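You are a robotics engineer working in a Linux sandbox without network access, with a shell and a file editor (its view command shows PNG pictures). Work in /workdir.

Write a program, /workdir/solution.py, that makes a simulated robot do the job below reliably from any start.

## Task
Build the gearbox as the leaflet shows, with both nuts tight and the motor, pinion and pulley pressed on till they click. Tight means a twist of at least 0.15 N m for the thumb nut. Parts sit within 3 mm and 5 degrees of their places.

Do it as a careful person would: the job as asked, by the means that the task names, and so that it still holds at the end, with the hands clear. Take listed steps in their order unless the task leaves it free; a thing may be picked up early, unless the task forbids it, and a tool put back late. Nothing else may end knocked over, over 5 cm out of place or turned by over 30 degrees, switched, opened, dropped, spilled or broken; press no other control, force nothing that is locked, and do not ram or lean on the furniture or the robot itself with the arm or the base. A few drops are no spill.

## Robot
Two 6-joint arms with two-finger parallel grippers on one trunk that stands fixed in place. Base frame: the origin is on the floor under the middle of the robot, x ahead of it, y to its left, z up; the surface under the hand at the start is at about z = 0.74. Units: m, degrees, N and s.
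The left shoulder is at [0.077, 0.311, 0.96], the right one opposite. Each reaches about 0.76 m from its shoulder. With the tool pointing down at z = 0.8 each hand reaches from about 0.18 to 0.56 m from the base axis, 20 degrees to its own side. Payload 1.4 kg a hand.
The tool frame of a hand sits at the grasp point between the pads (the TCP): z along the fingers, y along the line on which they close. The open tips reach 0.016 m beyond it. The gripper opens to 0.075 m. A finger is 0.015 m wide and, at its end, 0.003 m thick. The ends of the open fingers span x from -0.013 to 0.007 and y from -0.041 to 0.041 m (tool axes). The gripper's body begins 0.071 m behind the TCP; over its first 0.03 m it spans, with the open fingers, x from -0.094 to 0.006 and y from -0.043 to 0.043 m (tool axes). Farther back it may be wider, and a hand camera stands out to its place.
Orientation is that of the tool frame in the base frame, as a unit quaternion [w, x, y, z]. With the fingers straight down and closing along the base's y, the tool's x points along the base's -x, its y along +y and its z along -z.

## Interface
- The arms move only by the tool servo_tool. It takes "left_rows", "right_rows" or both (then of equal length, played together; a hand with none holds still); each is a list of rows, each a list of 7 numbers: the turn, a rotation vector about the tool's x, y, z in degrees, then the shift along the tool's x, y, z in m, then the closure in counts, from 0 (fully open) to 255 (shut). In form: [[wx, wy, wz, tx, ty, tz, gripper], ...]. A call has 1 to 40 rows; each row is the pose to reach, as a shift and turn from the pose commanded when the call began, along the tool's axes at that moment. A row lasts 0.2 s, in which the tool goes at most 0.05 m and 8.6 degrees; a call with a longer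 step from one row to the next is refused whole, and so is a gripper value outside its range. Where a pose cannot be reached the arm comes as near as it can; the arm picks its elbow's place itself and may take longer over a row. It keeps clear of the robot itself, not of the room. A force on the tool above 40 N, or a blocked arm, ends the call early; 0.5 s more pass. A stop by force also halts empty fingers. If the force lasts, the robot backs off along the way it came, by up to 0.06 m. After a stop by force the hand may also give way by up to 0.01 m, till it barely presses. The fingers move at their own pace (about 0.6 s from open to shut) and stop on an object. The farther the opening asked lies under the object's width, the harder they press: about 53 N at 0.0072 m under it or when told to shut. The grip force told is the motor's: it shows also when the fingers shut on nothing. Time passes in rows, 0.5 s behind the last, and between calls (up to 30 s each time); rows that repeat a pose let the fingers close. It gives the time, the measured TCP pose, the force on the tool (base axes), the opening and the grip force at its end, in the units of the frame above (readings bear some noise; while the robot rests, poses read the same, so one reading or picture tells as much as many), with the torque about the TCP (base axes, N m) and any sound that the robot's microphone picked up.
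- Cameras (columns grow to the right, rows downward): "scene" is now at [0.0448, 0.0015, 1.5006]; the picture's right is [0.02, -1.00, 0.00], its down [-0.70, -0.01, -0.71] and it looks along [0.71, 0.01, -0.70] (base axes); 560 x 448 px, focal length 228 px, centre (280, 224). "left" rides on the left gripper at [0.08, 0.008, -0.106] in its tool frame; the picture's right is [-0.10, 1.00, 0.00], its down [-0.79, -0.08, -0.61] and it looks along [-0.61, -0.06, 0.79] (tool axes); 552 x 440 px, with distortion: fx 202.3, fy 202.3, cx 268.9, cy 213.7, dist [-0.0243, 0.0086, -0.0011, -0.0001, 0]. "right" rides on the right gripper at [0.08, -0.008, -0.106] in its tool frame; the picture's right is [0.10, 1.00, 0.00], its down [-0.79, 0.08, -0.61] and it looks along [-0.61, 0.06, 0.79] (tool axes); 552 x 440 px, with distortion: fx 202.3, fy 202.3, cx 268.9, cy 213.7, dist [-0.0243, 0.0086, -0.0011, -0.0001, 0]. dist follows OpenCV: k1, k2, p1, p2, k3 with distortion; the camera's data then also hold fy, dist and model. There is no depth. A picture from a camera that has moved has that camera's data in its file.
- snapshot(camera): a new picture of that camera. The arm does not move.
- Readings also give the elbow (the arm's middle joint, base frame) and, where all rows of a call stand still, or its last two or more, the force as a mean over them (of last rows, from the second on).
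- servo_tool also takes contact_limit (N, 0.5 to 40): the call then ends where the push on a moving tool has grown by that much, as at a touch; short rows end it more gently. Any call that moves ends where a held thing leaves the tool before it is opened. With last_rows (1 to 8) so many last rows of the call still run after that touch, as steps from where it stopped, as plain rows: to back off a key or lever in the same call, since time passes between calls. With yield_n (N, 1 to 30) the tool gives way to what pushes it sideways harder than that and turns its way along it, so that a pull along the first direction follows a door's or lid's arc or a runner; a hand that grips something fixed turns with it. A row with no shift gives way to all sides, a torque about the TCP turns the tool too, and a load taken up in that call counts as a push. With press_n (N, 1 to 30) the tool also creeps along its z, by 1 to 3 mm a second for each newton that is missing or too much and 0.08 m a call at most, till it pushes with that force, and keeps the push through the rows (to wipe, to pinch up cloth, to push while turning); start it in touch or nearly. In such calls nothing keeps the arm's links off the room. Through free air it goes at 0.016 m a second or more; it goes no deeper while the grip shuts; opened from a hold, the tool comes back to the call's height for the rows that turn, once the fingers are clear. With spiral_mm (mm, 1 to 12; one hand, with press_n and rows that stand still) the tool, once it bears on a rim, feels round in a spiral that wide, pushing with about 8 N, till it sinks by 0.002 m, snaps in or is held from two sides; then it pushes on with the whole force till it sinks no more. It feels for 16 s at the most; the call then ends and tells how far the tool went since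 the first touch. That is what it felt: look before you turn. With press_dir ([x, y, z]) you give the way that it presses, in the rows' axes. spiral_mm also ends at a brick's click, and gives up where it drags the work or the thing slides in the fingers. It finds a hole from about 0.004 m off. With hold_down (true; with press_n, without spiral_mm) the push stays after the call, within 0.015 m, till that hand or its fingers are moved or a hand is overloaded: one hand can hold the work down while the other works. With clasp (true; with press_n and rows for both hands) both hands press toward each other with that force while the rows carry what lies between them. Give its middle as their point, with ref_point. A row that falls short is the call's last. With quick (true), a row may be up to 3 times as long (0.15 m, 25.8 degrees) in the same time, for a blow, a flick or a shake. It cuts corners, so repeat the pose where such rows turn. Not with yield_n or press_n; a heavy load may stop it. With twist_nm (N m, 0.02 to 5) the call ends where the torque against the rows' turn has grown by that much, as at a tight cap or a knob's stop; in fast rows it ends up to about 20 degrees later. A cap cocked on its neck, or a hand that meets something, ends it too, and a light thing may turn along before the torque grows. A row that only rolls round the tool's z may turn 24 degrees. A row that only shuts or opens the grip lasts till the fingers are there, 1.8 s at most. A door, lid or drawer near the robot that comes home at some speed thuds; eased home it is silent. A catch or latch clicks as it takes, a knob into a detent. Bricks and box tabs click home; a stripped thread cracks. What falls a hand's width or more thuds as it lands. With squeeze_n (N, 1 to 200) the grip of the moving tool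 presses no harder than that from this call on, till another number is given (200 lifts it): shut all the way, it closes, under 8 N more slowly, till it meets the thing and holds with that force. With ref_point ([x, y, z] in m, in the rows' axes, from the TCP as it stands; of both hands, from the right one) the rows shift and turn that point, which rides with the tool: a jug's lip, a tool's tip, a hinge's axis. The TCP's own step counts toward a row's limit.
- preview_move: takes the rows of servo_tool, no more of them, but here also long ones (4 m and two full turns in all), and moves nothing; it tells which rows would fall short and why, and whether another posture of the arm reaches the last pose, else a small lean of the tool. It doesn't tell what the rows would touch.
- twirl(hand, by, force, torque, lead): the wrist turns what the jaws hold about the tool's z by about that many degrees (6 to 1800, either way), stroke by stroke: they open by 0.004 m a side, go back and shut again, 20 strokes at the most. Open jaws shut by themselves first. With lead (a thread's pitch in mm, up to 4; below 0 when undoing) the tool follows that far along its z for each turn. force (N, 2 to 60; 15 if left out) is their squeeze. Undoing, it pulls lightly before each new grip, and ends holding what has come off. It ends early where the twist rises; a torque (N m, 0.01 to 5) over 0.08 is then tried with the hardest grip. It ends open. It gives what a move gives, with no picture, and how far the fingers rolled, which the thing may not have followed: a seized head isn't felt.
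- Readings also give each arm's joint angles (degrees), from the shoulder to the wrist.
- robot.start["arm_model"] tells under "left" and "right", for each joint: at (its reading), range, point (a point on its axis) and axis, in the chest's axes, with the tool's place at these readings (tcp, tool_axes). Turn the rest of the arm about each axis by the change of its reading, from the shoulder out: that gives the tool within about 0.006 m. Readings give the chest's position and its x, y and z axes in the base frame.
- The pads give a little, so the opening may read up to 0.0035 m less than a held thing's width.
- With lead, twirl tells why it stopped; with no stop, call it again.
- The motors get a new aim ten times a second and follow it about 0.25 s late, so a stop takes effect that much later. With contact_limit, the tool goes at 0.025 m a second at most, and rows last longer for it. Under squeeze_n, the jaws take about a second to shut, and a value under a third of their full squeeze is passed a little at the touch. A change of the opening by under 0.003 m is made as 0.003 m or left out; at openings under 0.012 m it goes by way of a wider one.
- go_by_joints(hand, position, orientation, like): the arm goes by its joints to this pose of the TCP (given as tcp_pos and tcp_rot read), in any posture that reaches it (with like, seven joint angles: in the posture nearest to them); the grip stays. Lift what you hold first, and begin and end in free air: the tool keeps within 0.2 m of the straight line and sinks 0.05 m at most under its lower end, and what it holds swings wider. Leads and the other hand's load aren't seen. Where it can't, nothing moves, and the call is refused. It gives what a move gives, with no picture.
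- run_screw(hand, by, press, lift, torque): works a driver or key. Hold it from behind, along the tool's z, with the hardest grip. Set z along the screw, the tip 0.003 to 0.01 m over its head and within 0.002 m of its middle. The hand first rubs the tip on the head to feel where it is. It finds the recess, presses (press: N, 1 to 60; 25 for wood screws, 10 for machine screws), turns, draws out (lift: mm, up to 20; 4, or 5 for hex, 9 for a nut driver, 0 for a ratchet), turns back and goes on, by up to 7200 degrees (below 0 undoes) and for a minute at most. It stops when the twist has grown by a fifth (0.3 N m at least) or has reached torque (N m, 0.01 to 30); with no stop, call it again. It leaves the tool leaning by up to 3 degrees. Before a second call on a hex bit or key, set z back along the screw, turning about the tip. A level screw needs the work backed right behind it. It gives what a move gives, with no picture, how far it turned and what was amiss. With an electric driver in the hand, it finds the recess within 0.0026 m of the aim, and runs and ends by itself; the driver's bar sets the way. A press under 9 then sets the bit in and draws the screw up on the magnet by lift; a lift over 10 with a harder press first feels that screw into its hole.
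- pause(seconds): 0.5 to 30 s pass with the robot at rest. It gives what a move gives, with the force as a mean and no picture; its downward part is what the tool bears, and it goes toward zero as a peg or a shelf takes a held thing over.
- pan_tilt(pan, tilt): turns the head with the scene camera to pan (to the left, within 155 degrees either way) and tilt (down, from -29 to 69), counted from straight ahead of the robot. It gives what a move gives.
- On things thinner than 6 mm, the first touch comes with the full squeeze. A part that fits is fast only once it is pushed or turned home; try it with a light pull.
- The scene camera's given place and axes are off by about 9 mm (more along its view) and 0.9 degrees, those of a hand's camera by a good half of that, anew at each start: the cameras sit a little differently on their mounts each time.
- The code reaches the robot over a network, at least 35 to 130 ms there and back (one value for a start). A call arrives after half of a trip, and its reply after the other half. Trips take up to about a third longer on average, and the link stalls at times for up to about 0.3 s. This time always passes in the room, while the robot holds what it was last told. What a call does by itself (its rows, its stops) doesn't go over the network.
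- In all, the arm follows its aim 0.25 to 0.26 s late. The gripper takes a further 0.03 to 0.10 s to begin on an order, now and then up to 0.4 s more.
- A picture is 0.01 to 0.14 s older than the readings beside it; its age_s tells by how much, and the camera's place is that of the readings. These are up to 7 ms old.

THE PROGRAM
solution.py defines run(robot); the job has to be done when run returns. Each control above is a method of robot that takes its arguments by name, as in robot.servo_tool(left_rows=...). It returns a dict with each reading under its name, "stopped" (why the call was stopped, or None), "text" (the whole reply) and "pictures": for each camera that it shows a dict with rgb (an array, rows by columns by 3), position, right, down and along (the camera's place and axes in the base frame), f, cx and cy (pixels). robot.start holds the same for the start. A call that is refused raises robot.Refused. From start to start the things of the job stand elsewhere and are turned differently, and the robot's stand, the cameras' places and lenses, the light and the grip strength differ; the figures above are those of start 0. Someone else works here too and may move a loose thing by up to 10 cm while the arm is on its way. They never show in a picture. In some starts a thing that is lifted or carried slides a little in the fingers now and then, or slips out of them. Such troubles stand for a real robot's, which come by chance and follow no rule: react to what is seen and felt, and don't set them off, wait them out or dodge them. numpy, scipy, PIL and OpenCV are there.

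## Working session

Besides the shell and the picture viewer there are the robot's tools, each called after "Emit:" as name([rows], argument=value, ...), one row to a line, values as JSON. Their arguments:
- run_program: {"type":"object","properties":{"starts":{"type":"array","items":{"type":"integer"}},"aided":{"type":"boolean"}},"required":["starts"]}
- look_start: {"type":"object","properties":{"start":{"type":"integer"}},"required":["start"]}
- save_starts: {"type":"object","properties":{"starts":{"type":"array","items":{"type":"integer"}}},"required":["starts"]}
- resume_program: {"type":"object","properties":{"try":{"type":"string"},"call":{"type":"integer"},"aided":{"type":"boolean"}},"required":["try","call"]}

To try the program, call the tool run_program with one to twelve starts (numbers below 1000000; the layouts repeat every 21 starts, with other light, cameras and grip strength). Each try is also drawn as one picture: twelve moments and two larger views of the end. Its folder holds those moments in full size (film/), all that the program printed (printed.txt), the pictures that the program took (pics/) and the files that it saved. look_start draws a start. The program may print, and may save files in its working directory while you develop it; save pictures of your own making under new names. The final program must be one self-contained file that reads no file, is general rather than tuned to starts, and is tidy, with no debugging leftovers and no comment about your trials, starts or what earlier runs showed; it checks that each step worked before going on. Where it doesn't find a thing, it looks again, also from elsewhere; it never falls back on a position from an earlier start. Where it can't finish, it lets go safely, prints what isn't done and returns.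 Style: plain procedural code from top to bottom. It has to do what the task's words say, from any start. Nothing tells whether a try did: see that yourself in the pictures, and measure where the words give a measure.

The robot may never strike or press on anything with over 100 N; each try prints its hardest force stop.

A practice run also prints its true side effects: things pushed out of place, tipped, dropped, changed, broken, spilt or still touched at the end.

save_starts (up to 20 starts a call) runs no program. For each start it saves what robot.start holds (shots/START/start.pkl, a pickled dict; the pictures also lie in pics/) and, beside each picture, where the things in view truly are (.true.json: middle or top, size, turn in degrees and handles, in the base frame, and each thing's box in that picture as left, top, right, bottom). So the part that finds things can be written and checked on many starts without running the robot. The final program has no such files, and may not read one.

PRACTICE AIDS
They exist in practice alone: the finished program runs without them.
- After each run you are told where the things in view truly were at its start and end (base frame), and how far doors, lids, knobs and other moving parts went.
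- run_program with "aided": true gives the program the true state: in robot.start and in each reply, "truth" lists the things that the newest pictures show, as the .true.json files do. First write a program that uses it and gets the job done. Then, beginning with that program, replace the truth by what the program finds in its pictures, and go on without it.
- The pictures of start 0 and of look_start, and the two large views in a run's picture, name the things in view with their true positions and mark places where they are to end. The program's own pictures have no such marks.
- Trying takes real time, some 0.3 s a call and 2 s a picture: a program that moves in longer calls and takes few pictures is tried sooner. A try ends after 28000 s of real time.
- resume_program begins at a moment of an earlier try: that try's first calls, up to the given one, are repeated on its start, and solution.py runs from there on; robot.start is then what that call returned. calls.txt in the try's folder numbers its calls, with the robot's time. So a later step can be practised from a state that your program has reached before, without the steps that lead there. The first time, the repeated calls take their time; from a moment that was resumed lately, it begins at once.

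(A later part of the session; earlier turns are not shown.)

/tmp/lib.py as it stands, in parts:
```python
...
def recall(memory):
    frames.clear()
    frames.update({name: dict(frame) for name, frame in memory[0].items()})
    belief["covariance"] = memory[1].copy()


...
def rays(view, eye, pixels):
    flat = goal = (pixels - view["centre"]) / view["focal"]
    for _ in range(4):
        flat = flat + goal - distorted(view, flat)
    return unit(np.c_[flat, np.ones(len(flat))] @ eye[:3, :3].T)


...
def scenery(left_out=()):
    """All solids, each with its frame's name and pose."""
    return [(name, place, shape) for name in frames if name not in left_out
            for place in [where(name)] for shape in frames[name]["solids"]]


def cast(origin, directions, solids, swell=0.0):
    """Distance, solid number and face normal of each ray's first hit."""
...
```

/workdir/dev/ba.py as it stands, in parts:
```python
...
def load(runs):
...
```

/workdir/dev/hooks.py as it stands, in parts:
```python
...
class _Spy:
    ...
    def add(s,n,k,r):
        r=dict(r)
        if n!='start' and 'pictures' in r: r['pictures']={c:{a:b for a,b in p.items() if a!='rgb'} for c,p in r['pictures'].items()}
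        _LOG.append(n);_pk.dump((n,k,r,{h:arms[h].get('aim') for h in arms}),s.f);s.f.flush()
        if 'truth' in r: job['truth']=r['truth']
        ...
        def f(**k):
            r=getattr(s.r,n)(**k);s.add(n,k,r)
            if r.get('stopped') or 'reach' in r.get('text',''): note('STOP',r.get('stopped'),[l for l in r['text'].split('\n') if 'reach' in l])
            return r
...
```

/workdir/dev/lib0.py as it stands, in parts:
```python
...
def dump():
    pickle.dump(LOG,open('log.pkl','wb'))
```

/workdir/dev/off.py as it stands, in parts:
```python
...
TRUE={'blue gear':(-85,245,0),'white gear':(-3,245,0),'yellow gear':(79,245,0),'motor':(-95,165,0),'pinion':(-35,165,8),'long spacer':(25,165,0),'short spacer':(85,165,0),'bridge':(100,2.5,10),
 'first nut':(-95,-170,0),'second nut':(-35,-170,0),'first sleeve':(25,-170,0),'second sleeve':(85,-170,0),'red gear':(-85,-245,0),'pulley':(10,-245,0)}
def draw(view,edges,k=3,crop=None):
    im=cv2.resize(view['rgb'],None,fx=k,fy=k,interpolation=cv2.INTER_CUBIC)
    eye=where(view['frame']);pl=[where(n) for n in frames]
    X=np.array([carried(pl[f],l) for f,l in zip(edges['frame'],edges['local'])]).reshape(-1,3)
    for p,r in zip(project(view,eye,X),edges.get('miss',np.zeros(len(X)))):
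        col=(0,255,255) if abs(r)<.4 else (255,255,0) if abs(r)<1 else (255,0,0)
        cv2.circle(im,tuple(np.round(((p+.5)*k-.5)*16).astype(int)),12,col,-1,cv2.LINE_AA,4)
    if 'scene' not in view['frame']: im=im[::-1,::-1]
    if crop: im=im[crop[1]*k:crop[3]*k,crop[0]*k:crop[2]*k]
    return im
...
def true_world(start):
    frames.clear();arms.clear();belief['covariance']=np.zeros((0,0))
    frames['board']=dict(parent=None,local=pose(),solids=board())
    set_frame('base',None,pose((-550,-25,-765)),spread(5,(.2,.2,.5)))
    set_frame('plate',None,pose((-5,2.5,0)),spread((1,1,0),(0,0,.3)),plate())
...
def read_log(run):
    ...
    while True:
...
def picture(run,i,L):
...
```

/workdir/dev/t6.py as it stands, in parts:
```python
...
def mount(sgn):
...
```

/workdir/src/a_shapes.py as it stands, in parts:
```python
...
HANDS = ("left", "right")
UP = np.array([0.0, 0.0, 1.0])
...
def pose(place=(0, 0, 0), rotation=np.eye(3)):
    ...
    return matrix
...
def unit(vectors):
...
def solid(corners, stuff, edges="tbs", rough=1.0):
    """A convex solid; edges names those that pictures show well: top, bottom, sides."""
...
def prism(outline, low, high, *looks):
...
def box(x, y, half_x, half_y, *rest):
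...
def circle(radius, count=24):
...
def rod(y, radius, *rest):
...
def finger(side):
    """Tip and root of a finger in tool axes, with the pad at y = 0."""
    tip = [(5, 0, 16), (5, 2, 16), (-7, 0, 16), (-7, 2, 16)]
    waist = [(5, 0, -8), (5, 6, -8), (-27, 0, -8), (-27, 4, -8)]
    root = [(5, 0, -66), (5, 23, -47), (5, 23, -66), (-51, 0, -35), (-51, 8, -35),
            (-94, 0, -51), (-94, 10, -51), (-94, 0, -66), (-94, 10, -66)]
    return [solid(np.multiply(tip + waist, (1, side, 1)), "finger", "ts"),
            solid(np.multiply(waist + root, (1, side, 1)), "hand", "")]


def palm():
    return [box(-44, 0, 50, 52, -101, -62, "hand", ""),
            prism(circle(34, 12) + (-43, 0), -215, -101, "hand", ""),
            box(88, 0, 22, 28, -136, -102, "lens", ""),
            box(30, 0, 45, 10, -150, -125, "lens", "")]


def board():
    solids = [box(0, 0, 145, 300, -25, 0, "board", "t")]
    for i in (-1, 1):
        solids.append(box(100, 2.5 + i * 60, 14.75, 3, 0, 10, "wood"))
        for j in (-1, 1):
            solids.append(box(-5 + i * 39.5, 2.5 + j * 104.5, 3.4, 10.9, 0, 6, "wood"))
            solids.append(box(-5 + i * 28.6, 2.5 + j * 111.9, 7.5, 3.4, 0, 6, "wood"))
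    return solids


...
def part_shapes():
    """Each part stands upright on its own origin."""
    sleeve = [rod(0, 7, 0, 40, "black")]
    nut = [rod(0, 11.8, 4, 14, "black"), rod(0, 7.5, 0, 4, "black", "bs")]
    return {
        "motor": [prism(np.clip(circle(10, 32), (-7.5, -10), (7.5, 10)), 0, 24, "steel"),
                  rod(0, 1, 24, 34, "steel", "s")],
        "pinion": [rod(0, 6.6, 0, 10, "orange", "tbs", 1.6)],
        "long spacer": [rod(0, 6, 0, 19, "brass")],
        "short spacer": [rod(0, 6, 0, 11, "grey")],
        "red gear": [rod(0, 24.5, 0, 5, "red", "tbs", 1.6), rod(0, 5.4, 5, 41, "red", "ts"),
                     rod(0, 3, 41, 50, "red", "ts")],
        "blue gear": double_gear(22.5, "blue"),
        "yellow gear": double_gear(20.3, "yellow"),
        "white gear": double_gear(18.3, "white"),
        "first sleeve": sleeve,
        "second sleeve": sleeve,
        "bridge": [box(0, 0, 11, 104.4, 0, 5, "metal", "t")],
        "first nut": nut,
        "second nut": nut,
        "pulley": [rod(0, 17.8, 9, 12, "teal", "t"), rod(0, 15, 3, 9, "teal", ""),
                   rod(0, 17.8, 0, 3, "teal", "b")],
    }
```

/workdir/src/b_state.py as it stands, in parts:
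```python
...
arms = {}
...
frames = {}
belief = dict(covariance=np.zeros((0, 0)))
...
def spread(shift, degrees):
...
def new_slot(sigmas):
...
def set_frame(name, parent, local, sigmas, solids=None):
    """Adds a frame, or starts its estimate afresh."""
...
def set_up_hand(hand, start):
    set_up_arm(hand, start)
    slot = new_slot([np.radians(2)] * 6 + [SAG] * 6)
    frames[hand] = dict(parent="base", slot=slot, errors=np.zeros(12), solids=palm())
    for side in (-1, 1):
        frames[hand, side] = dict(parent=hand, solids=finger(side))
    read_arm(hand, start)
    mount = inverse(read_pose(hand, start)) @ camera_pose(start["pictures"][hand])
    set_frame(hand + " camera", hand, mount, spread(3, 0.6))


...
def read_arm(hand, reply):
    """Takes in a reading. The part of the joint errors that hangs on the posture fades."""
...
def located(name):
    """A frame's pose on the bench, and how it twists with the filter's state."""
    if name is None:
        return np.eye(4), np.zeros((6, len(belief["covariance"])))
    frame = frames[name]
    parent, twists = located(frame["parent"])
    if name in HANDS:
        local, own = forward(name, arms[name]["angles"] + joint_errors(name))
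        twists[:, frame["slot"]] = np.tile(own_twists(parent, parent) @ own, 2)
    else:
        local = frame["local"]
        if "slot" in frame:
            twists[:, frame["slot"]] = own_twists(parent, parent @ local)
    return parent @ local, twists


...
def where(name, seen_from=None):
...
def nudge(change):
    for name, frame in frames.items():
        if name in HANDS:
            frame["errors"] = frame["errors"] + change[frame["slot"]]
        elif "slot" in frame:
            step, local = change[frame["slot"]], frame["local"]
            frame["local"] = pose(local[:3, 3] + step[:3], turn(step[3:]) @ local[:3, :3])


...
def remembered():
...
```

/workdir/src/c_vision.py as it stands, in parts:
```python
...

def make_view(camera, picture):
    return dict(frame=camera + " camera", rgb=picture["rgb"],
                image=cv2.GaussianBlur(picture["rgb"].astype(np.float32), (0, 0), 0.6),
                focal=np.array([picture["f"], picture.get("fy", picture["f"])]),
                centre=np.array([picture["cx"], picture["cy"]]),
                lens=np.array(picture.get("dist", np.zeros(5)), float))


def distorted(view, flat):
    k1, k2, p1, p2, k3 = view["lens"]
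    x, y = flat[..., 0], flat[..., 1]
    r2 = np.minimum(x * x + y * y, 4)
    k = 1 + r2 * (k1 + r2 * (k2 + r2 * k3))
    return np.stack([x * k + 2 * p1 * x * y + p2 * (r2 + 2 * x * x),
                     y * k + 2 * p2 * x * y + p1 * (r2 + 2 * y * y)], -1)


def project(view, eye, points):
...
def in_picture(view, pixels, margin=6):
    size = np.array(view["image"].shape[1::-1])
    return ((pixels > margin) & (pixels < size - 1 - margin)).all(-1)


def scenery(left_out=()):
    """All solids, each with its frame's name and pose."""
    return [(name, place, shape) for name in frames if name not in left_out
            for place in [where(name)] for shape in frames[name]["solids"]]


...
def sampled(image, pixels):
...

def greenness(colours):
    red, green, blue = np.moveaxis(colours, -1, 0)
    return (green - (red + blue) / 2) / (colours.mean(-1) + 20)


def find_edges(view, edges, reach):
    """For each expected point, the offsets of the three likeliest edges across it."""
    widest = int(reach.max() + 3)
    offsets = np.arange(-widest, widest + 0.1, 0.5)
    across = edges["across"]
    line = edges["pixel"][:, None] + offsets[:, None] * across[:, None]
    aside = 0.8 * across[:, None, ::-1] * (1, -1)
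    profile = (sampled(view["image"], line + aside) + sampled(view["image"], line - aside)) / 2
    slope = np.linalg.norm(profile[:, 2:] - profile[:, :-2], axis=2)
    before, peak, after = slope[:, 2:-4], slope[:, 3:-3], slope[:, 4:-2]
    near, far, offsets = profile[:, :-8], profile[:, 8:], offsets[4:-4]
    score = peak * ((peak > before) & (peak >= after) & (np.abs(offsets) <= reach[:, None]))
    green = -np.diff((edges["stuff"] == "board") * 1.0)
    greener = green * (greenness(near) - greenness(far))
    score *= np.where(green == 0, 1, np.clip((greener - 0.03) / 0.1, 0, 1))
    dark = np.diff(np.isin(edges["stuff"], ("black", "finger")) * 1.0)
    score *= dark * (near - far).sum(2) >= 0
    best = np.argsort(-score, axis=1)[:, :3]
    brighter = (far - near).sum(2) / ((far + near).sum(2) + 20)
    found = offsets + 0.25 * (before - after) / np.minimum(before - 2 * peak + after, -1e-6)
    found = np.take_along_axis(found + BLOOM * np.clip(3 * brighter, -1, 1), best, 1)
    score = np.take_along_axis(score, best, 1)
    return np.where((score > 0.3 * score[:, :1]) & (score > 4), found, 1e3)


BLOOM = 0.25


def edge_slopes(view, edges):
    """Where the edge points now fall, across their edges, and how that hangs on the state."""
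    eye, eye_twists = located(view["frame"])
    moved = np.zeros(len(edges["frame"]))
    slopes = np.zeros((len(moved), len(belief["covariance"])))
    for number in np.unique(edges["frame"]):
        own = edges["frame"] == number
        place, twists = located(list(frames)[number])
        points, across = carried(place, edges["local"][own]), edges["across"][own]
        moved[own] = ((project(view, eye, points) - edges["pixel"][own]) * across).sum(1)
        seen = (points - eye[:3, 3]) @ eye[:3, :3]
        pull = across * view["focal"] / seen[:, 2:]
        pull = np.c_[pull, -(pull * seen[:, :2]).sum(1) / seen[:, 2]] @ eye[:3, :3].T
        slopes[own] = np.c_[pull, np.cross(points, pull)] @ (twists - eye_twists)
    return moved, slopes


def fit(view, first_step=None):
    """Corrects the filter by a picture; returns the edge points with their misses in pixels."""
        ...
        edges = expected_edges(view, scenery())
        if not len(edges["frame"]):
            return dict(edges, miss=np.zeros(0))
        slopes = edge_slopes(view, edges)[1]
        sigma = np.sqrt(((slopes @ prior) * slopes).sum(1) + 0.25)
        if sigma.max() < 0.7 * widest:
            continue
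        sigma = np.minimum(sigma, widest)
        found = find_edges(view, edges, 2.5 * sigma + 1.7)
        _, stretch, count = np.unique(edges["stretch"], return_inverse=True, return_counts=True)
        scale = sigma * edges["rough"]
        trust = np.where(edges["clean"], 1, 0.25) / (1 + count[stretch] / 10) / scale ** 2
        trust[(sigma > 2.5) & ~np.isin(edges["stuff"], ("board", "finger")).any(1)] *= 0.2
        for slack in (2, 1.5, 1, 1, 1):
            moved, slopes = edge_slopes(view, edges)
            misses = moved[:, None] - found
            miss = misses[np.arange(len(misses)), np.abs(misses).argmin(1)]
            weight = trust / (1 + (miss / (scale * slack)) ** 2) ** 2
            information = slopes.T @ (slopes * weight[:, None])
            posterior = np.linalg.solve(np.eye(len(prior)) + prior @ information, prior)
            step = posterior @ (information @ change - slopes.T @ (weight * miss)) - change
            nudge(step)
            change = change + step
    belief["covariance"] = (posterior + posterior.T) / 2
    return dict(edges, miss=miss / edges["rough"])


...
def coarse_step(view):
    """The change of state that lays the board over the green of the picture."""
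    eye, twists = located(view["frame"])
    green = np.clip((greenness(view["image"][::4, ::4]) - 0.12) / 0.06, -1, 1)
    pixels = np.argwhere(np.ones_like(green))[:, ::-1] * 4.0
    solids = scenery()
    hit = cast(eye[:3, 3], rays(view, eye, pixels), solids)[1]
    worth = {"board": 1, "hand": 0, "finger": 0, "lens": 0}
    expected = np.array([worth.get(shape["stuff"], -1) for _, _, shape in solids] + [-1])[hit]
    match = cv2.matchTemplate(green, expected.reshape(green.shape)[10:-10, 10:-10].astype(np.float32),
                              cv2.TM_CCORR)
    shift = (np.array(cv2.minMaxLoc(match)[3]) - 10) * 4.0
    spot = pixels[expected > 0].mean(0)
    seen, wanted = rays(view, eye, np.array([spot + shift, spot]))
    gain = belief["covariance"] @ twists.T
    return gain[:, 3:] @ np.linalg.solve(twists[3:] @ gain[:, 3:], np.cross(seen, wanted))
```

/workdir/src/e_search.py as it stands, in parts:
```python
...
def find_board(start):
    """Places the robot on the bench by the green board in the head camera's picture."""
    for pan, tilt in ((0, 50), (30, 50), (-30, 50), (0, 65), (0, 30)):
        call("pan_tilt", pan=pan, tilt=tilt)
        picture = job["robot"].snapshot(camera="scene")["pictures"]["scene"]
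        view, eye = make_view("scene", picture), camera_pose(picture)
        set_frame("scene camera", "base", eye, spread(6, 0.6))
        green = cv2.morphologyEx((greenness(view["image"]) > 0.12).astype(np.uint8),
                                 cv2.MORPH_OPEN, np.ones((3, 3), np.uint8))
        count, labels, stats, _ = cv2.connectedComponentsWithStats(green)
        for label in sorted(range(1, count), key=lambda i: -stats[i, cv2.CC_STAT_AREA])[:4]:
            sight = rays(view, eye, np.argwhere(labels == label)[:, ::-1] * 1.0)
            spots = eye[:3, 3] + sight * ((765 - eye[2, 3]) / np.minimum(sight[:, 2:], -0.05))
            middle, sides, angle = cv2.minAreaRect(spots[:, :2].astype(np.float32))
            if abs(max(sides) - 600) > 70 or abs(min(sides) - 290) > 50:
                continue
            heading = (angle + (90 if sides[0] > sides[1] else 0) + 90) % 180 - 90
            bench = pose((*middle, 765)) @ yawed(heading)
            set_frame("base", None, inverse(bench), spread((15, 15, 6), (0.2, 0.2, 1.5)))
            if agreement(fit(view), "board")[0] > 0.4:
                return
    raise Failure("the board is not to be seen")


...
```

```bash
cd /workdir/src && python3 - <<'E'
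import re
s=open('a_shapes.py').read()
a=s.index('    tip = [(5, 0, 16)');b=s.index('def palm')
s=s[:a]+'''    tip = [(6.7, 0, 16), (6.7, 2.85, 16), (-4.3, 0, 16), (-4.3, 2.6, 16)]
    waist = [(6.9, 0, -6), (6.9, 6.6, -6), (-24.5, 0, -6), (-24.5, 6.6, -6)]
    root = [(7, 0, -66), (7, 22, -47), (7, 22, -66), (-51, 0, -35), (-51, 9, -35),
            (-94, 0, -51), (-94, 10, -51), (-94, 0, -66), (-94, 10, -66)]
    return [solid(np.multiply(tip + waist, (1, side, 1)), "finger", "ts"),
            solid(np.multiply(waist + root, (1, side, 1)), "hand", "")]


'''+s[b:]
open('a_shapes.py','w').write(s)
s=open('b_state.py').read()
s=s.replace('''    set_frame(hand + " camera", hand, mount, spread(3, 0.6))
''','''    set_up_camera(hand, hand, mount, 1)


def set_up_camera(camera, parent, mount, looseness):
    """A camera's place is least certain along its view. Its bloom widens bright things."""
    set_frame(camera + " camera", parent, mount, looseness * spread(2.7, 0.4))
    slot, depth = frames[camera + " camera"]["slot"], np.r_[7 * looseness * mount[:3, 2], 0, 0, 0]
    belief["covariance"][slot, slot] += np.outer(depth, depth)
    frames[camera + " bloom"] = dict(slot=new_slot([0.2]), errors=np.array([0.25]), solids=[])
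''')
s=s.replace('''        if name in HANDS:
            frame["errors"] = frame["errors"] + change''','''        if "errors" in frame:
            frame["errors"] = frame["errors"] + change''')
open('b_state.py','w').write(s)
s=open('c_vision.py').read()
s=s.replace('frame=camera + " camera", rgb','frame=camera + " camera", bloom=camera + " bloom", rgb')
s=s.replace('''for name in frames if name not in left_out
            for place in [where(name)] for shape in frames[name]["solids"]]''','''for name, frame in frames.items()
            if frame["solids"] and name not in left_out
            for place in [where(name)] for shape in frame["solids"]]''')
s=s.replace('''    found = np.take_along_axis(found + BLOOM * np.clip(3 * brighter, -1, 1), best, 1)
    score = np.take_along_axis(score, best, 1)
    return np.where((score > 0.3 * score[:, :1]) & (score > 4), found, 1e3)


BLOOM = 0.25
''','''    found, score, brighter = (np.take_along_axis(a, best, 1) for a in (found, score, brighter))
    return np.where((score > 0.3 * score[:, :1]) & (score > 4), found, 1e3), np.tanh(2 * brighter)
''')
s=s.replace('found = find_edges(view, edges, 2.5','found, brighter = find_edges(view, edges, 2.5')
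s=s.replace('''            misses = moved[:, None] - found
            miss = misses[np.arange(len(misses)), np.abs(misses).argmin(1)]
''','''            bloom = frames[view["bloom"]]
            misses = moved[:, None] - found - bloom["errors"] * brighter
            nearest = np.arange(len(misses)), np.abs(misses).argmin(1)
            miss, slopes[:, bloom["slot"].start] = misses[nearest], -brighter[nearest]
''')
open('c_vision.py','w').write(s)
s=open('e_search.py').read()
s=s.replace('set_frame("scene camera", "base", eye, spread(6, 0.6))','set_up_camera("scene", "base", eye, 1.8)')
open('e_search.py','w').write(s)
E
cd ../dev; cat > u4.py <<'E'
from off import *
KEEP=[];gam=float(sys.argv[1])
for st in (0,1,4,5,6,7):
    run=f'007_start{st}';L=read_log(run);true_world(L[0][2]);seen=set()
    inl=[];rms=[]
    for i,(n,k,r,c) in enumerate(L[:68]):
        if n=='snapshot' and k['camera']!='scene':
            h=k['camera'];v=make_view(h,picture(run,i,L))
            if gam!=1: v['image']=255*(np.clip(v['image'],0,255)/255)**gam
            E=fit(v,None if h in seen else coarse_step(v));seen.add(h);inl.append(np.mean(np.abs(E['miss'])<.7));rms.append(np.mean(np.abs(E['miss'])<.25))
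            KEEP.append(dict(run=run,i=i,h=h,mem=remembered(),ang={a:arms[a]['angles'] for a in HANDS}))
        elif 'left_tcp_pos' in r and i:
            for h in HANDS:read_arm(h,r)
    print(run,np.round(inl,2).min(),'%.3f %.3f'%(np.mean(inl),np.mean(rms)),*[frames[a+' camera']['local'][:3,3] for a in HANDS],*[frames[a+' bloom']['errors'] for a in HANDS])
if gam==1:pickle.dump(KEEP,open('/tmp/keep.pkl','wb'))
E
python3 u4.py 1 > /tmp/o1 & python3 u4.py 1.8 >/tmp/o2; wait; cat /tmp/o1 /tmp/o2
```

```text
007_start0 0.6 0.735 0.494 [  80.83    7.24 -112.46] [  83.31   -7.62 -106.83] [0.26] [0.43]
007_start1 0.61 0.697 0.452 [  85.53    6.14 -106.59] [  72.12   -9.99 -105.23] [0.56] [0.43]
007_start4 0.65 0.713 0.504 [  80.37    2.43 -108.84] [ 69.83 -10.71 -96.93] [0.35] [0.26]
007_start5 0.61 0.692 0.472 [  79.81    6.23 -104.5 ] [  78.57   -9.17 -106.19] [0.59] [0.28]
007_start6 0.67 0.745 0.519 [ 78.04   6.65 -98.52] [ 75.    -5.92 -99.37] [0.32] [0.2]
007_start7 0.63 0.731 0.507 [  82.9     3.81 -104.65] [  86.45   -7.57 -117.21] [0.24] [0.29]
007_start0 0.67 0.802 0.539 [  80.8     7.16 -112.52] [  83.23   -7.78 -106.84] [-0.01] [0.06]
007_start1 0.7 0.774 0.512 [  85.46    6.08 -106.63] [  71.92  -10.21 -105.11] [0.08] [0.06]
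007_start4 0.73 0.787 0.561 [  80.3     2.44 -108.81] [ 69.8  -10.61 -97.  ] [0.02] [0.02]
007_start5 0.68 0.769 0.536 [  79.72    6.22 -104.56] [  78.49   -9.05 -106.35] [0.11] [0.02]
007_start6 0.74 0.814 0.576 [ 78.     6.66 -98.55] [ 74.99  -5.96 -99.44] [0.01] [-0.02]
007_start7 0.72 0.810 0.569 [  82.86    3.71 -104.76] [  86.21   -7.89 -117.05] [-0.02] [0.01]
```

```bash
cd /workdir/dev; cat > u6.py <<'E'
from off import *
KEEP=pickle.load(open('/tmp/keep.pkl','rb'));logs={r:read_log(r) for r in {k['run'] for k in KEEP}}
true_world(logs['007_start0'][0][2]);D={}
for j,k in enumerate(KEEP):
    if j%32 not in (0,1,2,3,4,5,8,11,17,22,27): continue
    recall(k['mem'])
    for a in HANDS: arms[a]['angles']=k['ang'][a]
    v=make_view(k['h'],picture(k['run'],k['i'],logs[k['run']]));eye=where(v['frame']);sol=scenery()
    px=np.argwhere(np.ones((440,552)))[:,::-1]*1.
    hit=cast(eye[:3,3],rays(v,eye,px),sol)[1]
    names=[('motor' if n=='motor' else 'bar' if n=='bridge' else s['stuff']) for n,_,s in sol]+['room'];U=sorted(set(names));lab=np.array([U.index(n) for n in names])[hit].reshape(440,552)
    for i,n in enumerate(U):
        m=cv2.erode((lab==i).astype(np.uint8),np.ones((3,3),np.uint8))>0
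        c=v['image'][m]
        if len(c)>10:D.setdefault(n,{})[j]=c[np.random.permutation(len(c))[:400]]
pickle.dump(D,open('/tmp/col.pkl','wb'))
def feat(c):
    l=np.log(c+12);return np.c_[l[:,0]-l[:,1],l[:,2]-l[:,1],np.log(c.mean(1)+12)]
print('board medians',np.percentile([np.median(feat(c),0) for c in D['board'].values()],[0,10,50,90,100],axis=0).T)
for n in D:
    F=np.vstack([feat(c)-np.median(feat(D['board'][j]),0)*(0,0,1) for j,c in D[n].items() if j in D['board']])
    print('%-9s'%n,*[np.percentile(F[:,i],[3,15,50,85,97]) for i in range(3)])
E
python3 u6.py
```

```text
board medians [[-0.44 -0.39 -0.33 -0.28 -0.25]
 [-0.56 -0.49 -0.43 -0.38 -0.34]
 [ 4.58  4.75  4.87  5.01  5.13]]
bar       [-0.16 -0.07  0.01  0.04  0.07] [-0.25 -0.16 -0.06 -0.03 -0.01] [-0.24 -0.04  0.27  0.39  0.52]
black     [-0.31 -0.16  0.01  0.07  0.16] [-0.44 -0.3  -0.09 -0.01  0.03] [-1.91 -1.58 -1.24 -0.45 -0.06]
blue      [-0.64 -0.57 -0.48 -0.39 -0.24] [0.3  0.42 0.49 0.58 0.62] [-0.8  -0.31 -0.08  0.09  0.16]
board     [-0.52 -0.45 -0.33 -0.21  0.26] [-0.64 -0.56 -0.43 -0.3  -0.21] [-0.72 -0.26  0.    0.2   0.38]
brass     [-0.18 -0.09  0.09  0.26  0.33] [-1.66 -1.54 -1.19 -0.71 -0.43] [-1.   -0.8  -0.59 -0.21 -0.01]
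finger    [-0.13 -0.05  0.02  0.08  0.13] [-0.37 -0.29 -0.18 -0.1  -0.03] [-1.4  -1.29 -1.05 -0.75 -0.55]
grey      [-0.22 -0.16 -0.09 -0.    0.03] [-0.3  -0.22 -0.11 -0.02  0.02] [-0.95 -0.8  -0.52  0.2   0.35]
hand      [-0.01  0.02  0.06  0.11  0.16] [-0.29 -0.23 -0.13 -0.04  0.01] [-1.82 -1.39 -0.75  0.21  0.56]
metal     [-0.3  -0.02  0.02  0.05  0.07] [-0.39 -0.08 -0.02 -0.    0.02] [-0.52  0.12  0.36  0.51  0.62]
motor     [-0.48 -0.39 -0.05  0.02  0.06] [-0.65 -0.57 -0.26 -0.01  0.01] [-0.7  -0.51 -0.04  0.58  0.78]
orange    [0.29 0.42 0.58 0.75 0.85] [-1.16 -1.   -0.81 -0.65 -0.55] [-1.22 -1.02 -0.55  0.17  0.24]
room      [-0.    0.03  0.08  0.18  0.22] [-0.33 -0.28 -0.14 -0.06 -0.03] [-0.55 -0.06  0.2   0.44  0.65]
steel     [-0.24 -0.15 -0.04  0.03  0.08] [-0.43 -0.34 -0.17 -0.04 -0.  ] [-0.73 -0.45 -0.24  0.08  0.43]
teal      [-1.06 -0.95 -0.81 -0.6  -0.36] [-0.55 -0.46 -0.38 -0.33 -0.25] [-1.39 -1.05 -0.22 -0.08 -0.  ]
terminal  [-0.76 -0.58 -0.38 -0.13  0.29] [-0.44 -0.35 -0.25 -0.15 -0.07] [-1.64 -1.46 -0.75  0.02  0.26]
white     [-0.04 -0.02  0.    0.03  0.06] [-0.21 -0.1  -0.03 -0.    0.  ] [-0.64  0.06  0.62  0.73  0.8 ]
wood      [-0.08  0.07  0.15  0.2   0.24] [-0.66 -0.54 -0.33 -0.26 -0.24] [-1.18 -0.81  0.16  0.46  0.57]
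yellow    [0.03 0.08 0.14 0.22 0.31] [-1.65 -1.46 -1.28 -1.05 -0.87] [-0.99 -0.45  0.27  0.39  0.46]
lens      [0.   0.03 0.06 0.16 0.21] [-0.32 -0.25 -0.09 -0.05 -0.03] [-1.47 -0.56  0.22  0.53  0.73]
red       [0.62 0.83 1.04 1.27 1.44] [-0.39 -0.25 -0.12 -0.06 -0.04] [-1.01 -0.67 -0.36 -0.07  0.08]
```

```bash
cd /workdir/src && python3 - <<'E'
s=open('b_state.py').read()
s=s.replace('''    """A camera's place is least certain along its view. Its bloom widens bright things."""''','''    """A camera's place is least certain along its view."""''')
s=s.replace('''    frames[camera + " bloom"] = dict(slot=new_slot([0.2]), errors=np.array([0.25]), solids=[])
''','')
s=s.replace('''        if "errors" in frame:
            frame["errors"] = frame["errors"] + change''','''        if name in HANDS:
            frame["errors"] = frame["errors"] + change''')
open('b_state.py','w').write(s)
s=open('a_shapes.py').read()
s=s.replace('''    solids = [box(0, 0, 145, 300, -25, 0, "board", "t")]''','''    solids = [box(0, 0, 145, 300, -25, 0, "board", "t"),
              prism(circle(4.1) + PEG[:2], 0, PEG[2], "wood", "")]''')
s=s.replace('''def board():''','''PEG = (-35, 165, 8)


def board():''')
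s=s.replace('''        "motor": [prism(np.clip(circle(10, 32), (-7.5, -10), (7.5, 10)), 0, 24, "steel"),
''','''        "motor": [prism(can, 0, 23.5, "mirror", "bs"), prism(can, 23.5, 24, "metal", "t"),
''').replace('''    sleeve = [rod(0, 7''','''    can = np.clip(circle(10, 32), (-7.5, -10), (7.5, 10))
    sleeve = [rod(0, 7''')
open('a_shapes.py','w').write(s)
s=open('c_vision.py').read()
a=s.index('def make_view');b=s.index('def distorted')
s=s[:a]+'''# Means and spreads of log(red / green), log(blue / green) and log(brightness / the board's).
COLOURS = {
    "board": ((-0.33, -0.43, 0.0), (0.11, 0.13, 0.3)),
    "room": ((0.08, -0.17, 0.2), (0.08, 0.13, 0.5)),
    "finger": ((0.02, -0.17, -1.05), (0.08, 0.12, 0.35)),
    "wood": ((0.15, -0.37, 0.1), (0.08, 0.15, 0.5)),
    "metal": ((0.02, -0.04, 0.36), (0.07, 0.09, 0.25)),
    "steel": ((-0.05, -0.17, -0.1), (0.1, 0.14, 0.5)),
    "mirror": ((-0.15, -0.3, -0.1), (0.22, 0.25, 0.45)),
    "terminal": ((-0.4, -0.25, -0.7), (0.3, 0.15, 0.6)),
    "black": ((0.0, -0.1, -1.3), (0.11, 0.14, 0.35)),
    "grey": ((-0.06, -0.08, -0.35), (0.08, 0.1, 0.45)),
    "white": ((0.0, -0.04, 0.5), (0.06, 0.08, 0.3)),
    "brass": ((0.11, -1.15, -0.5), (0.15, 0.33, 0.35)),
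    "yellow": ((0.15, -1.27, 0.1), (0.09, 0.24, 0.4)),
    "orange": ((0.58, -0.82, -0.4), (0.17, 0.2, 0.5)),
    "red": ((1.04, -0.13, -0.37), (0.27, 0.12, 0.4)),
    "blue": ((-0.48, 0.49, -0.1), (0.14, 0.15, 0.4)),
    "teal": ((-0.8, -0.39, -0.4), (0.17, 0.11, 0.5)),
}


def tints(light):
    """The measures of COLOURS, from linear light."""
    levels = 255 * np.maximum(light, 0) ** 0.45 + 12
    red, green, blue = np.moveaxis(np.log(levels), -1, 0)
    return np.stack([red - green, blue - green, np.log(levels.mean(-1))], -1)


def likeness(tint, stuff):
    mean, sigma = COLOURS[stuff]
    return 1 / (1 + (np.square((tint - mean) / sigma).sum(-1) / 7) ** 2)


def make_view(camera, picture):
    light = cv2.GaussianBlur((picture["rgb"] / 255).astype(np.float32) ** 2.2, (0, 0), 0.6)
    tint = tints(light)
    green = (tint[..., 0] < -0.13) & (tint[..., 1] < -0.2) & (tint[..., 0] - tint[..., 1] > -0.15)
    tint[..., 2] -= np.median(tint[green, 2]) if green.any() else 0
    return dict(frame=camera + " camera", light=light, tint=tint, green=green,
                focal=np.array([picture["f"], picture.get("fy", picture["f"])]),
                centre=np.array([picture["cx"], picture["cy"]]),
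                lens=np.array(picture.get("dist", np.zeros(5)), float))


'''+s[b:]
s=s.replace('view["image"].shape[1::-1]','view["green"].shape[::-1]')
a=s.index('def greenness');b=s.index('def edge_slopes')
s=s[:a]+'''def find_edges(view, edges, reach):
    """For each expected point, the offsets of the three likeliest edges across it."""
    widest = int(reach.max() + 3)
    offsets = np.arange(-widest, widest + 0.1, 0.5)
    across = edges["across"]
    line = edges["pixel"][:, None] + offsets[:, None] * across[:, None]
    aside = 0.8 * across[:, None, ::-1] * (1, -1)
    profile = (sampled(view["light"], line + aside) + sampled(view["light"], line - aside)) / 2
    slope = np.linalg.norm(profile[:, 2:] - profile[:, :-2], axis=2)
    before, peak, after = slope[:, 2:-4], slope[:, 3:-3], slope[:, 4:-2]
    offsets = offsets[4:-4]
    score = peak * 115 / (np.abs(profile[:, 4:-4]).mean(2) + 0.01) ** 0.55
    score *= (peak > before) & (peak >= after) & (np.abs(offsets) <= reach[:, None])
    colours = np.array([[COLOURS[stuff] for stuff in pair] for pair in edges["stuff"]])
    sigma = np.linalg.norm(colours[:, :, 1], axis=1)
    contrast = (colours[:, 1, 0] - colours[:, 0, 0]) / sigma
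    strength = np.square(contrast).sum(1, keepdims=True)
    tint = tints(profile)
    shown = ((tint[:, 8:] - tint[:, :-8]) * (contrast / sigma)[:, None]).sum(2) / (strength + 1e-6)
    score *= np.where(strength > 4, np.clip((shown - 0.08) / 0.3, 0, 1), 1)
    best = np.argsort(-score, axis=1)[:, :3]
    found = offsets + 0.25 * (before - after) / np.minimum(before - 2 * peak + after, -1e-9)
    found, score = np.take_along_axis(found, best, 1), np.take_along_axis(score, best, 1)
    return np.where((score > 0.3 * score[:, :1]) & (score > 4), found, 1e3)


'''+s[b:]
s=s.replace('found, brighter = find_edges','found = find_edges')
s=s.replace('''            bloom = frames[view["bloom"]]
            misses = moved[:, None] - found - bloom["errors"] * brighter
            nearest = np.arange(len(misses)), np.abs(misses).argmin(1)
            miss, slopes[:, bloom["slot"].start] = misses[nearest], -brighter[nearest]
''','''            misses = moved[:, None] - found
            miss = misses[np.arange(len(misses)), np.abs(misses).argmin(1)]
''')
s=s.replace('''green = np.clip((greenness(view["image"][::4, ::4]) - 0.12) / 0.06, -1, 1)''','''green = np.where(view["green"][::4, ::4], 1, -1).astype(np.float32)''')
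s=s.replace('''    belief["covariance"] = (posterior + posterior.T) / 2
''','''    belief["covariance"] = (posterior + posterior.T) / 2
    view["eye"] = where(view["frame"])
''')
open('c_vision.py','w').write(s)
s=open('e_search.py').read()
s=s.replace('''cv2.morphologyEx((greenness(view["image"]) > 0.12).astype(np.uint8),
                                 cv2.MORPH_OPEN, np.ones((3, 3), np.uint8))''','''cv2.morphologyEx(view["green"].astype(np.uint8), cv2.MORPH_OPEN, np.ones((3, 3)))''')
s+='''

SHAPES = part_shapes()


def template(name):
    """Points in a part (x away from the eye) with their stuff and weight, and points beside it."""
    solids, inner = SHAPES[name], []
    for shape in solids:
        (radius, _, half_height), middle = shape["half"], shape["middle"]
        weight = radius * (half_height + radius / 3) * (0.3 if shape["stuff"] == "mirror" else 1)
        for level in (-0.7, 0, 0.7):
            for x, y in np.vstack([circle(max(radius - 2, 0), 6), [(0, 0)]]):
                inner.append(((x, y, middle[2] + level * half_height), shape["stuff"], weight))
    widest = max(solids, key=lambda shape: shape["half"][1])
    low, high = widest["middle"][2] + widest["half"][2] * np.array([-1, 1])
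    if widest["half"][1] < 20:
        high = max(shape["corners"][:, 2].max() for shape in solids if shape["half"][1] > 5)
    outer = [(x, y, z) for x, y in circle(widest["half"][1] + 4, 10)
             for z in ([high + 1] if x > 1 else [low - 1] if x < -1 else np.linspace(low, high, 3))]
    return inner, outer


def template_score(view, name, spots):
    """How well a part standing at each spot explains the picture, and how well the spot shows."""
    inner, outer = template(name)
    local = np.array([point for point, _, _ in inner] + outer)
    away = unit((spots - view["eye"][:3, 3]) * (1, 1, 0))[:, None]
    points = spots[:, None] + local[:, :1] * away + local[:, 1:2] * np.cross(UP, away) + local[:, 2:] * UP
    pixels = project(view, view["eye"], points)
    shown = in_picture(view, pixels, 2)
    column, row = np.moveaxis(np.where(shown[..., None], pixels + 0.5, 0).astype(int), -1, 0)
    shown &= view["depth"][row, column] > np.linalg.norm(points - view["eye"][:3, 3], axis=2) - 15
    stuffs = [stuff for _, stuff, _ in inner]
    maps = {stuff: likeness(view["tint"], stuff) * ~view["explained"] for stuff in set(stuffs)}
    rim = [stuff for stuff in stuffs if stuff != "mirror"][0]
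    alike = np.stack([maps[stuff][row[:, i], column[:, i]]
                      for i, stuff in enumerate(stuffs + [rim] * len(outer))], 1)
    weights = np.array([weight for _, _, weight in inner])
    weights = np.r_[weights / weights.sum(), np.full(len(outer), -0.8 / len(outer))]
    return (alike * shown) @ weights, shown @ np.maximum(weights, 0)


def explain(view, left_out=()):
    """Notes which pixels the known things hide, and which of them they account for."""
    solids, size = scenery(left_out), view["green"].shape
    pixels = np.argwhere(np.ones((size[0] // 2, size[1] // 2)))[:, ::-1] * 2.0
    depth, hit, _ = cast(view["eye"][:3, 3], rays(view, view["eye"], pixels), solids, 0.8)
    stuff = np.array([shape["stuff"] for _, _, shape in solids] + ["room"])[hit]
    depth[np.isin(stuff, ("hand", "finger", "lens"))] = 0
    view["depth"], stuff = (a.reshape(size[0] // 2, -1).repeat(2, 0).repeat(2, 1) for a in (depth, stuff))
    view["explained"] = np.zeros(size, bool)
    for kind in set(COLOURS) - {"board", "room"}:
        own = stuff == kind
        view["explained"][own] = likeness(view["tint"][own], kind) > 0.1


def best_spot(views, name, spots):
    scores, shown = np.sum([template_score(view, name, spots) for view in views], 0)
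    scores /= np.maximum(shown, 0.8) + 0.1
    return spots[scores.argmax()], scores.max()


def grid(middle, half_x, half_y, step):
    x, y = np.mgrid[-half_x:half_x + 0.1:step, -half_y:half_y + 0.1:step]
    return np.c_[x.ravel(), y.ravel(), 0 * x.ravel()] + middle


def search(views, name):
    """The likeliest place of an upright part on the board, with its score."""
    spots = grid((0, 0, 0), 144, 300, 4)
    spots[(np.abs(spots - where("plate")[:3, 3])[:, :2] < (35, 107)).all(1), 2] = 8
    spot = best_spot(views, name, spots)[0]
    found = [best_spot(views, name, grid(spot, 5, 5, 1))]
    if name == "pinion":
        spot, score = best_spot(views, name, grid(PEG, 1, 1, 1))
        found.append((spot, score + 0.1))
    return max(found, key=lambda item: item[1])
'''
open('e_search.py','w').write(s)
E
cd ../dev; sed -i "s/im=cv2.resize(view\['rgb'\]/im=cv2.resize((np.clip(view['light'],0,1)**(1\/2.2)*255).astype(np.uint8)/" off.py
cat > u7.py <<'E'
from off import *
order=['red gear','blue gear','yellow gear','pulley','pinion','white gear','long spacer','first sleeve','second sleeve','first nut','second nut','motor','short spacer']
for st in eval(sys.argv[1]):
    run=f'007_start{st}';L=read_log(run);true_world(L[0][2]);seen=set()
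    for n in order: del frames[n]
    V=[];inl=[]
    for i,(n,k,r,c) in enumerate(L[:17]):
        if n=='snapshot' and k['camera']!='scene':
            h=k['camera'];v=make_view(h,picture(run,i,L))
            E=fit(v,None if h in seen else coarse_step(v));seen.add(h);inl.append(np.mean(np.abs(E['miss'])<.7));V.append((v,remembered(),{a:arms[a]['angles'] for a in HANDS}))
        elif 'left_tcp_pos' in r and i:
            for h in HANDS:read_arm(h,r)
    out=[];t=time.time();found={}
    for n in order:
        vs=[]
        for v,mem,ang in (V[0],V[3]):
            recall(mem)
            for a in HANDS:arms[a]['angles']=ang[a]
            for m,sp in found.items(): set_frame(m,None,pose(sp),spread(1,0),SHAPES[m])
            explain(v);vs.append(v)
        sp,sc=search(vs,n);found[n]=sp
        e=min((sp-TRUE[m] for m in TRUE if m.split()[-1]==n.split()[-1] and (m==n or n[0] in 'fs' and 'spacer' not in n)),key=np.linalg.norm)
        out.append('%s %.2f(%d,%d,%d)'%(n[:3],sc,*e))
    print(st,np.round(inl,2),'%.0fs'%(time.time()-t),' '.join(out))
E
python3 u7.py "(0,1,4)" > /tmp/o1 & python3 u7.py "(5,6,7)"; wait; cat /tmp/o1
```

```text
5 [0.75 0.73 0.72 0.76 0.86 0.77] 8s red 0.66(0,1,0) blu 0.87(1,-1,0) yel 0.72(1,1,0) pul 0.59(-1,1,0) pin 0.80(0,-1,0) whi 0.85(4,0,0) lon 0.77(1,0,0) fir 0.64(0,0,0) sec 0.59(1,-1,0) fir 0.59(1,0,0) sec 0.31(-2,0,0) mot 0.81(1,-1,0) sho 0.55(-221,71,0)
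6 [0.78 0.78 0.76 0.84 0.83 0.78] 8s red 0.70(0,0,0) blu 0.87(3,1,0) yel 0.75(1,0,0) pul 0.58(0,0,0) pin 0.92(1,0,0) whi 0.76(4,2,0) lon 0.74(0,0,0) fir 0.63(1,0,0) sec 0.59(0,0,0) fir 0.63(0,0,0) sec 0.34(3,1,0) mot 0.81(1,2,0) sho 0.47(-221,18,0)
7 [0.85 0.85 0.79 0.81 0.78 0.74] 7s red 0.69(2,0,0) blu 0.86(-1,1,0) yel 0.77(0,1,0) pul 0.58(4,0,0) pin 0.93(0,0,0) whi 0.78(2,2,0) lon 0.75(-1,0,0) fir 0.68(0,1,0) sec 0.55(-1,0,0) fir 0.54(1,0,0) sec 0.46(2,0,0) mot 0.80(0,3,0) sho 0.49(-221,60,0)
0 [0.84 0.79 0.79 0.69 0.74 0.7 ] 8s red 0.74(0,2,0) blu 0.87(2,1,0) yel 0.75(-2,-1,0) pul 0.62(0,1,0) pin 0.88(1,-1,0) whi 0.87(3,0,0) lon 0.77(1,-1,0) fir 0.66(-2,1,0) sec 0.61(-2,1,0) fir 0.57(-1,1,0) sec 0.35(1,0,0) mot 0.80(1,-1,0) sho 0.48(-220,55,0)
1 [0.78 0.69 0.71 0.77 0.76 0.78] 8s red 0.82(2,0,0) blu 0.87(0,0,0) yel 0.79(2,-1,0) pul 0.57(2,0,0) pin 0.91(1,0,0) whi 0.78(1,1,0) lon 0.72(1,1,0) fir 0.67(1,1,0) sec 0.59(0,1,0) fir 0.59(2,1,0) sec 0.46(-1,0,0) mot 0.82(-1,-1,0) sho 0.51(-222,54,0)
4 [0.8  0.79 0.75 0.8  0.83 0.76] 7s red 0.68(1,1,0) blu 0.86(0,1,0) yel 0.77(1,0,0) pul 0.63(2,-1,0) pin 0.77(-1,-1,0) whi 0.87(2,1,0) lon 0.76(0,0,0) fir 0.65(0,0,0) sec 0.53(-2,1,0) fir 0.59(0,0,0) sec 0.32(3,1,0) mot 0.80(-1,3,0) sho 0.51(-222,54,0)
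```

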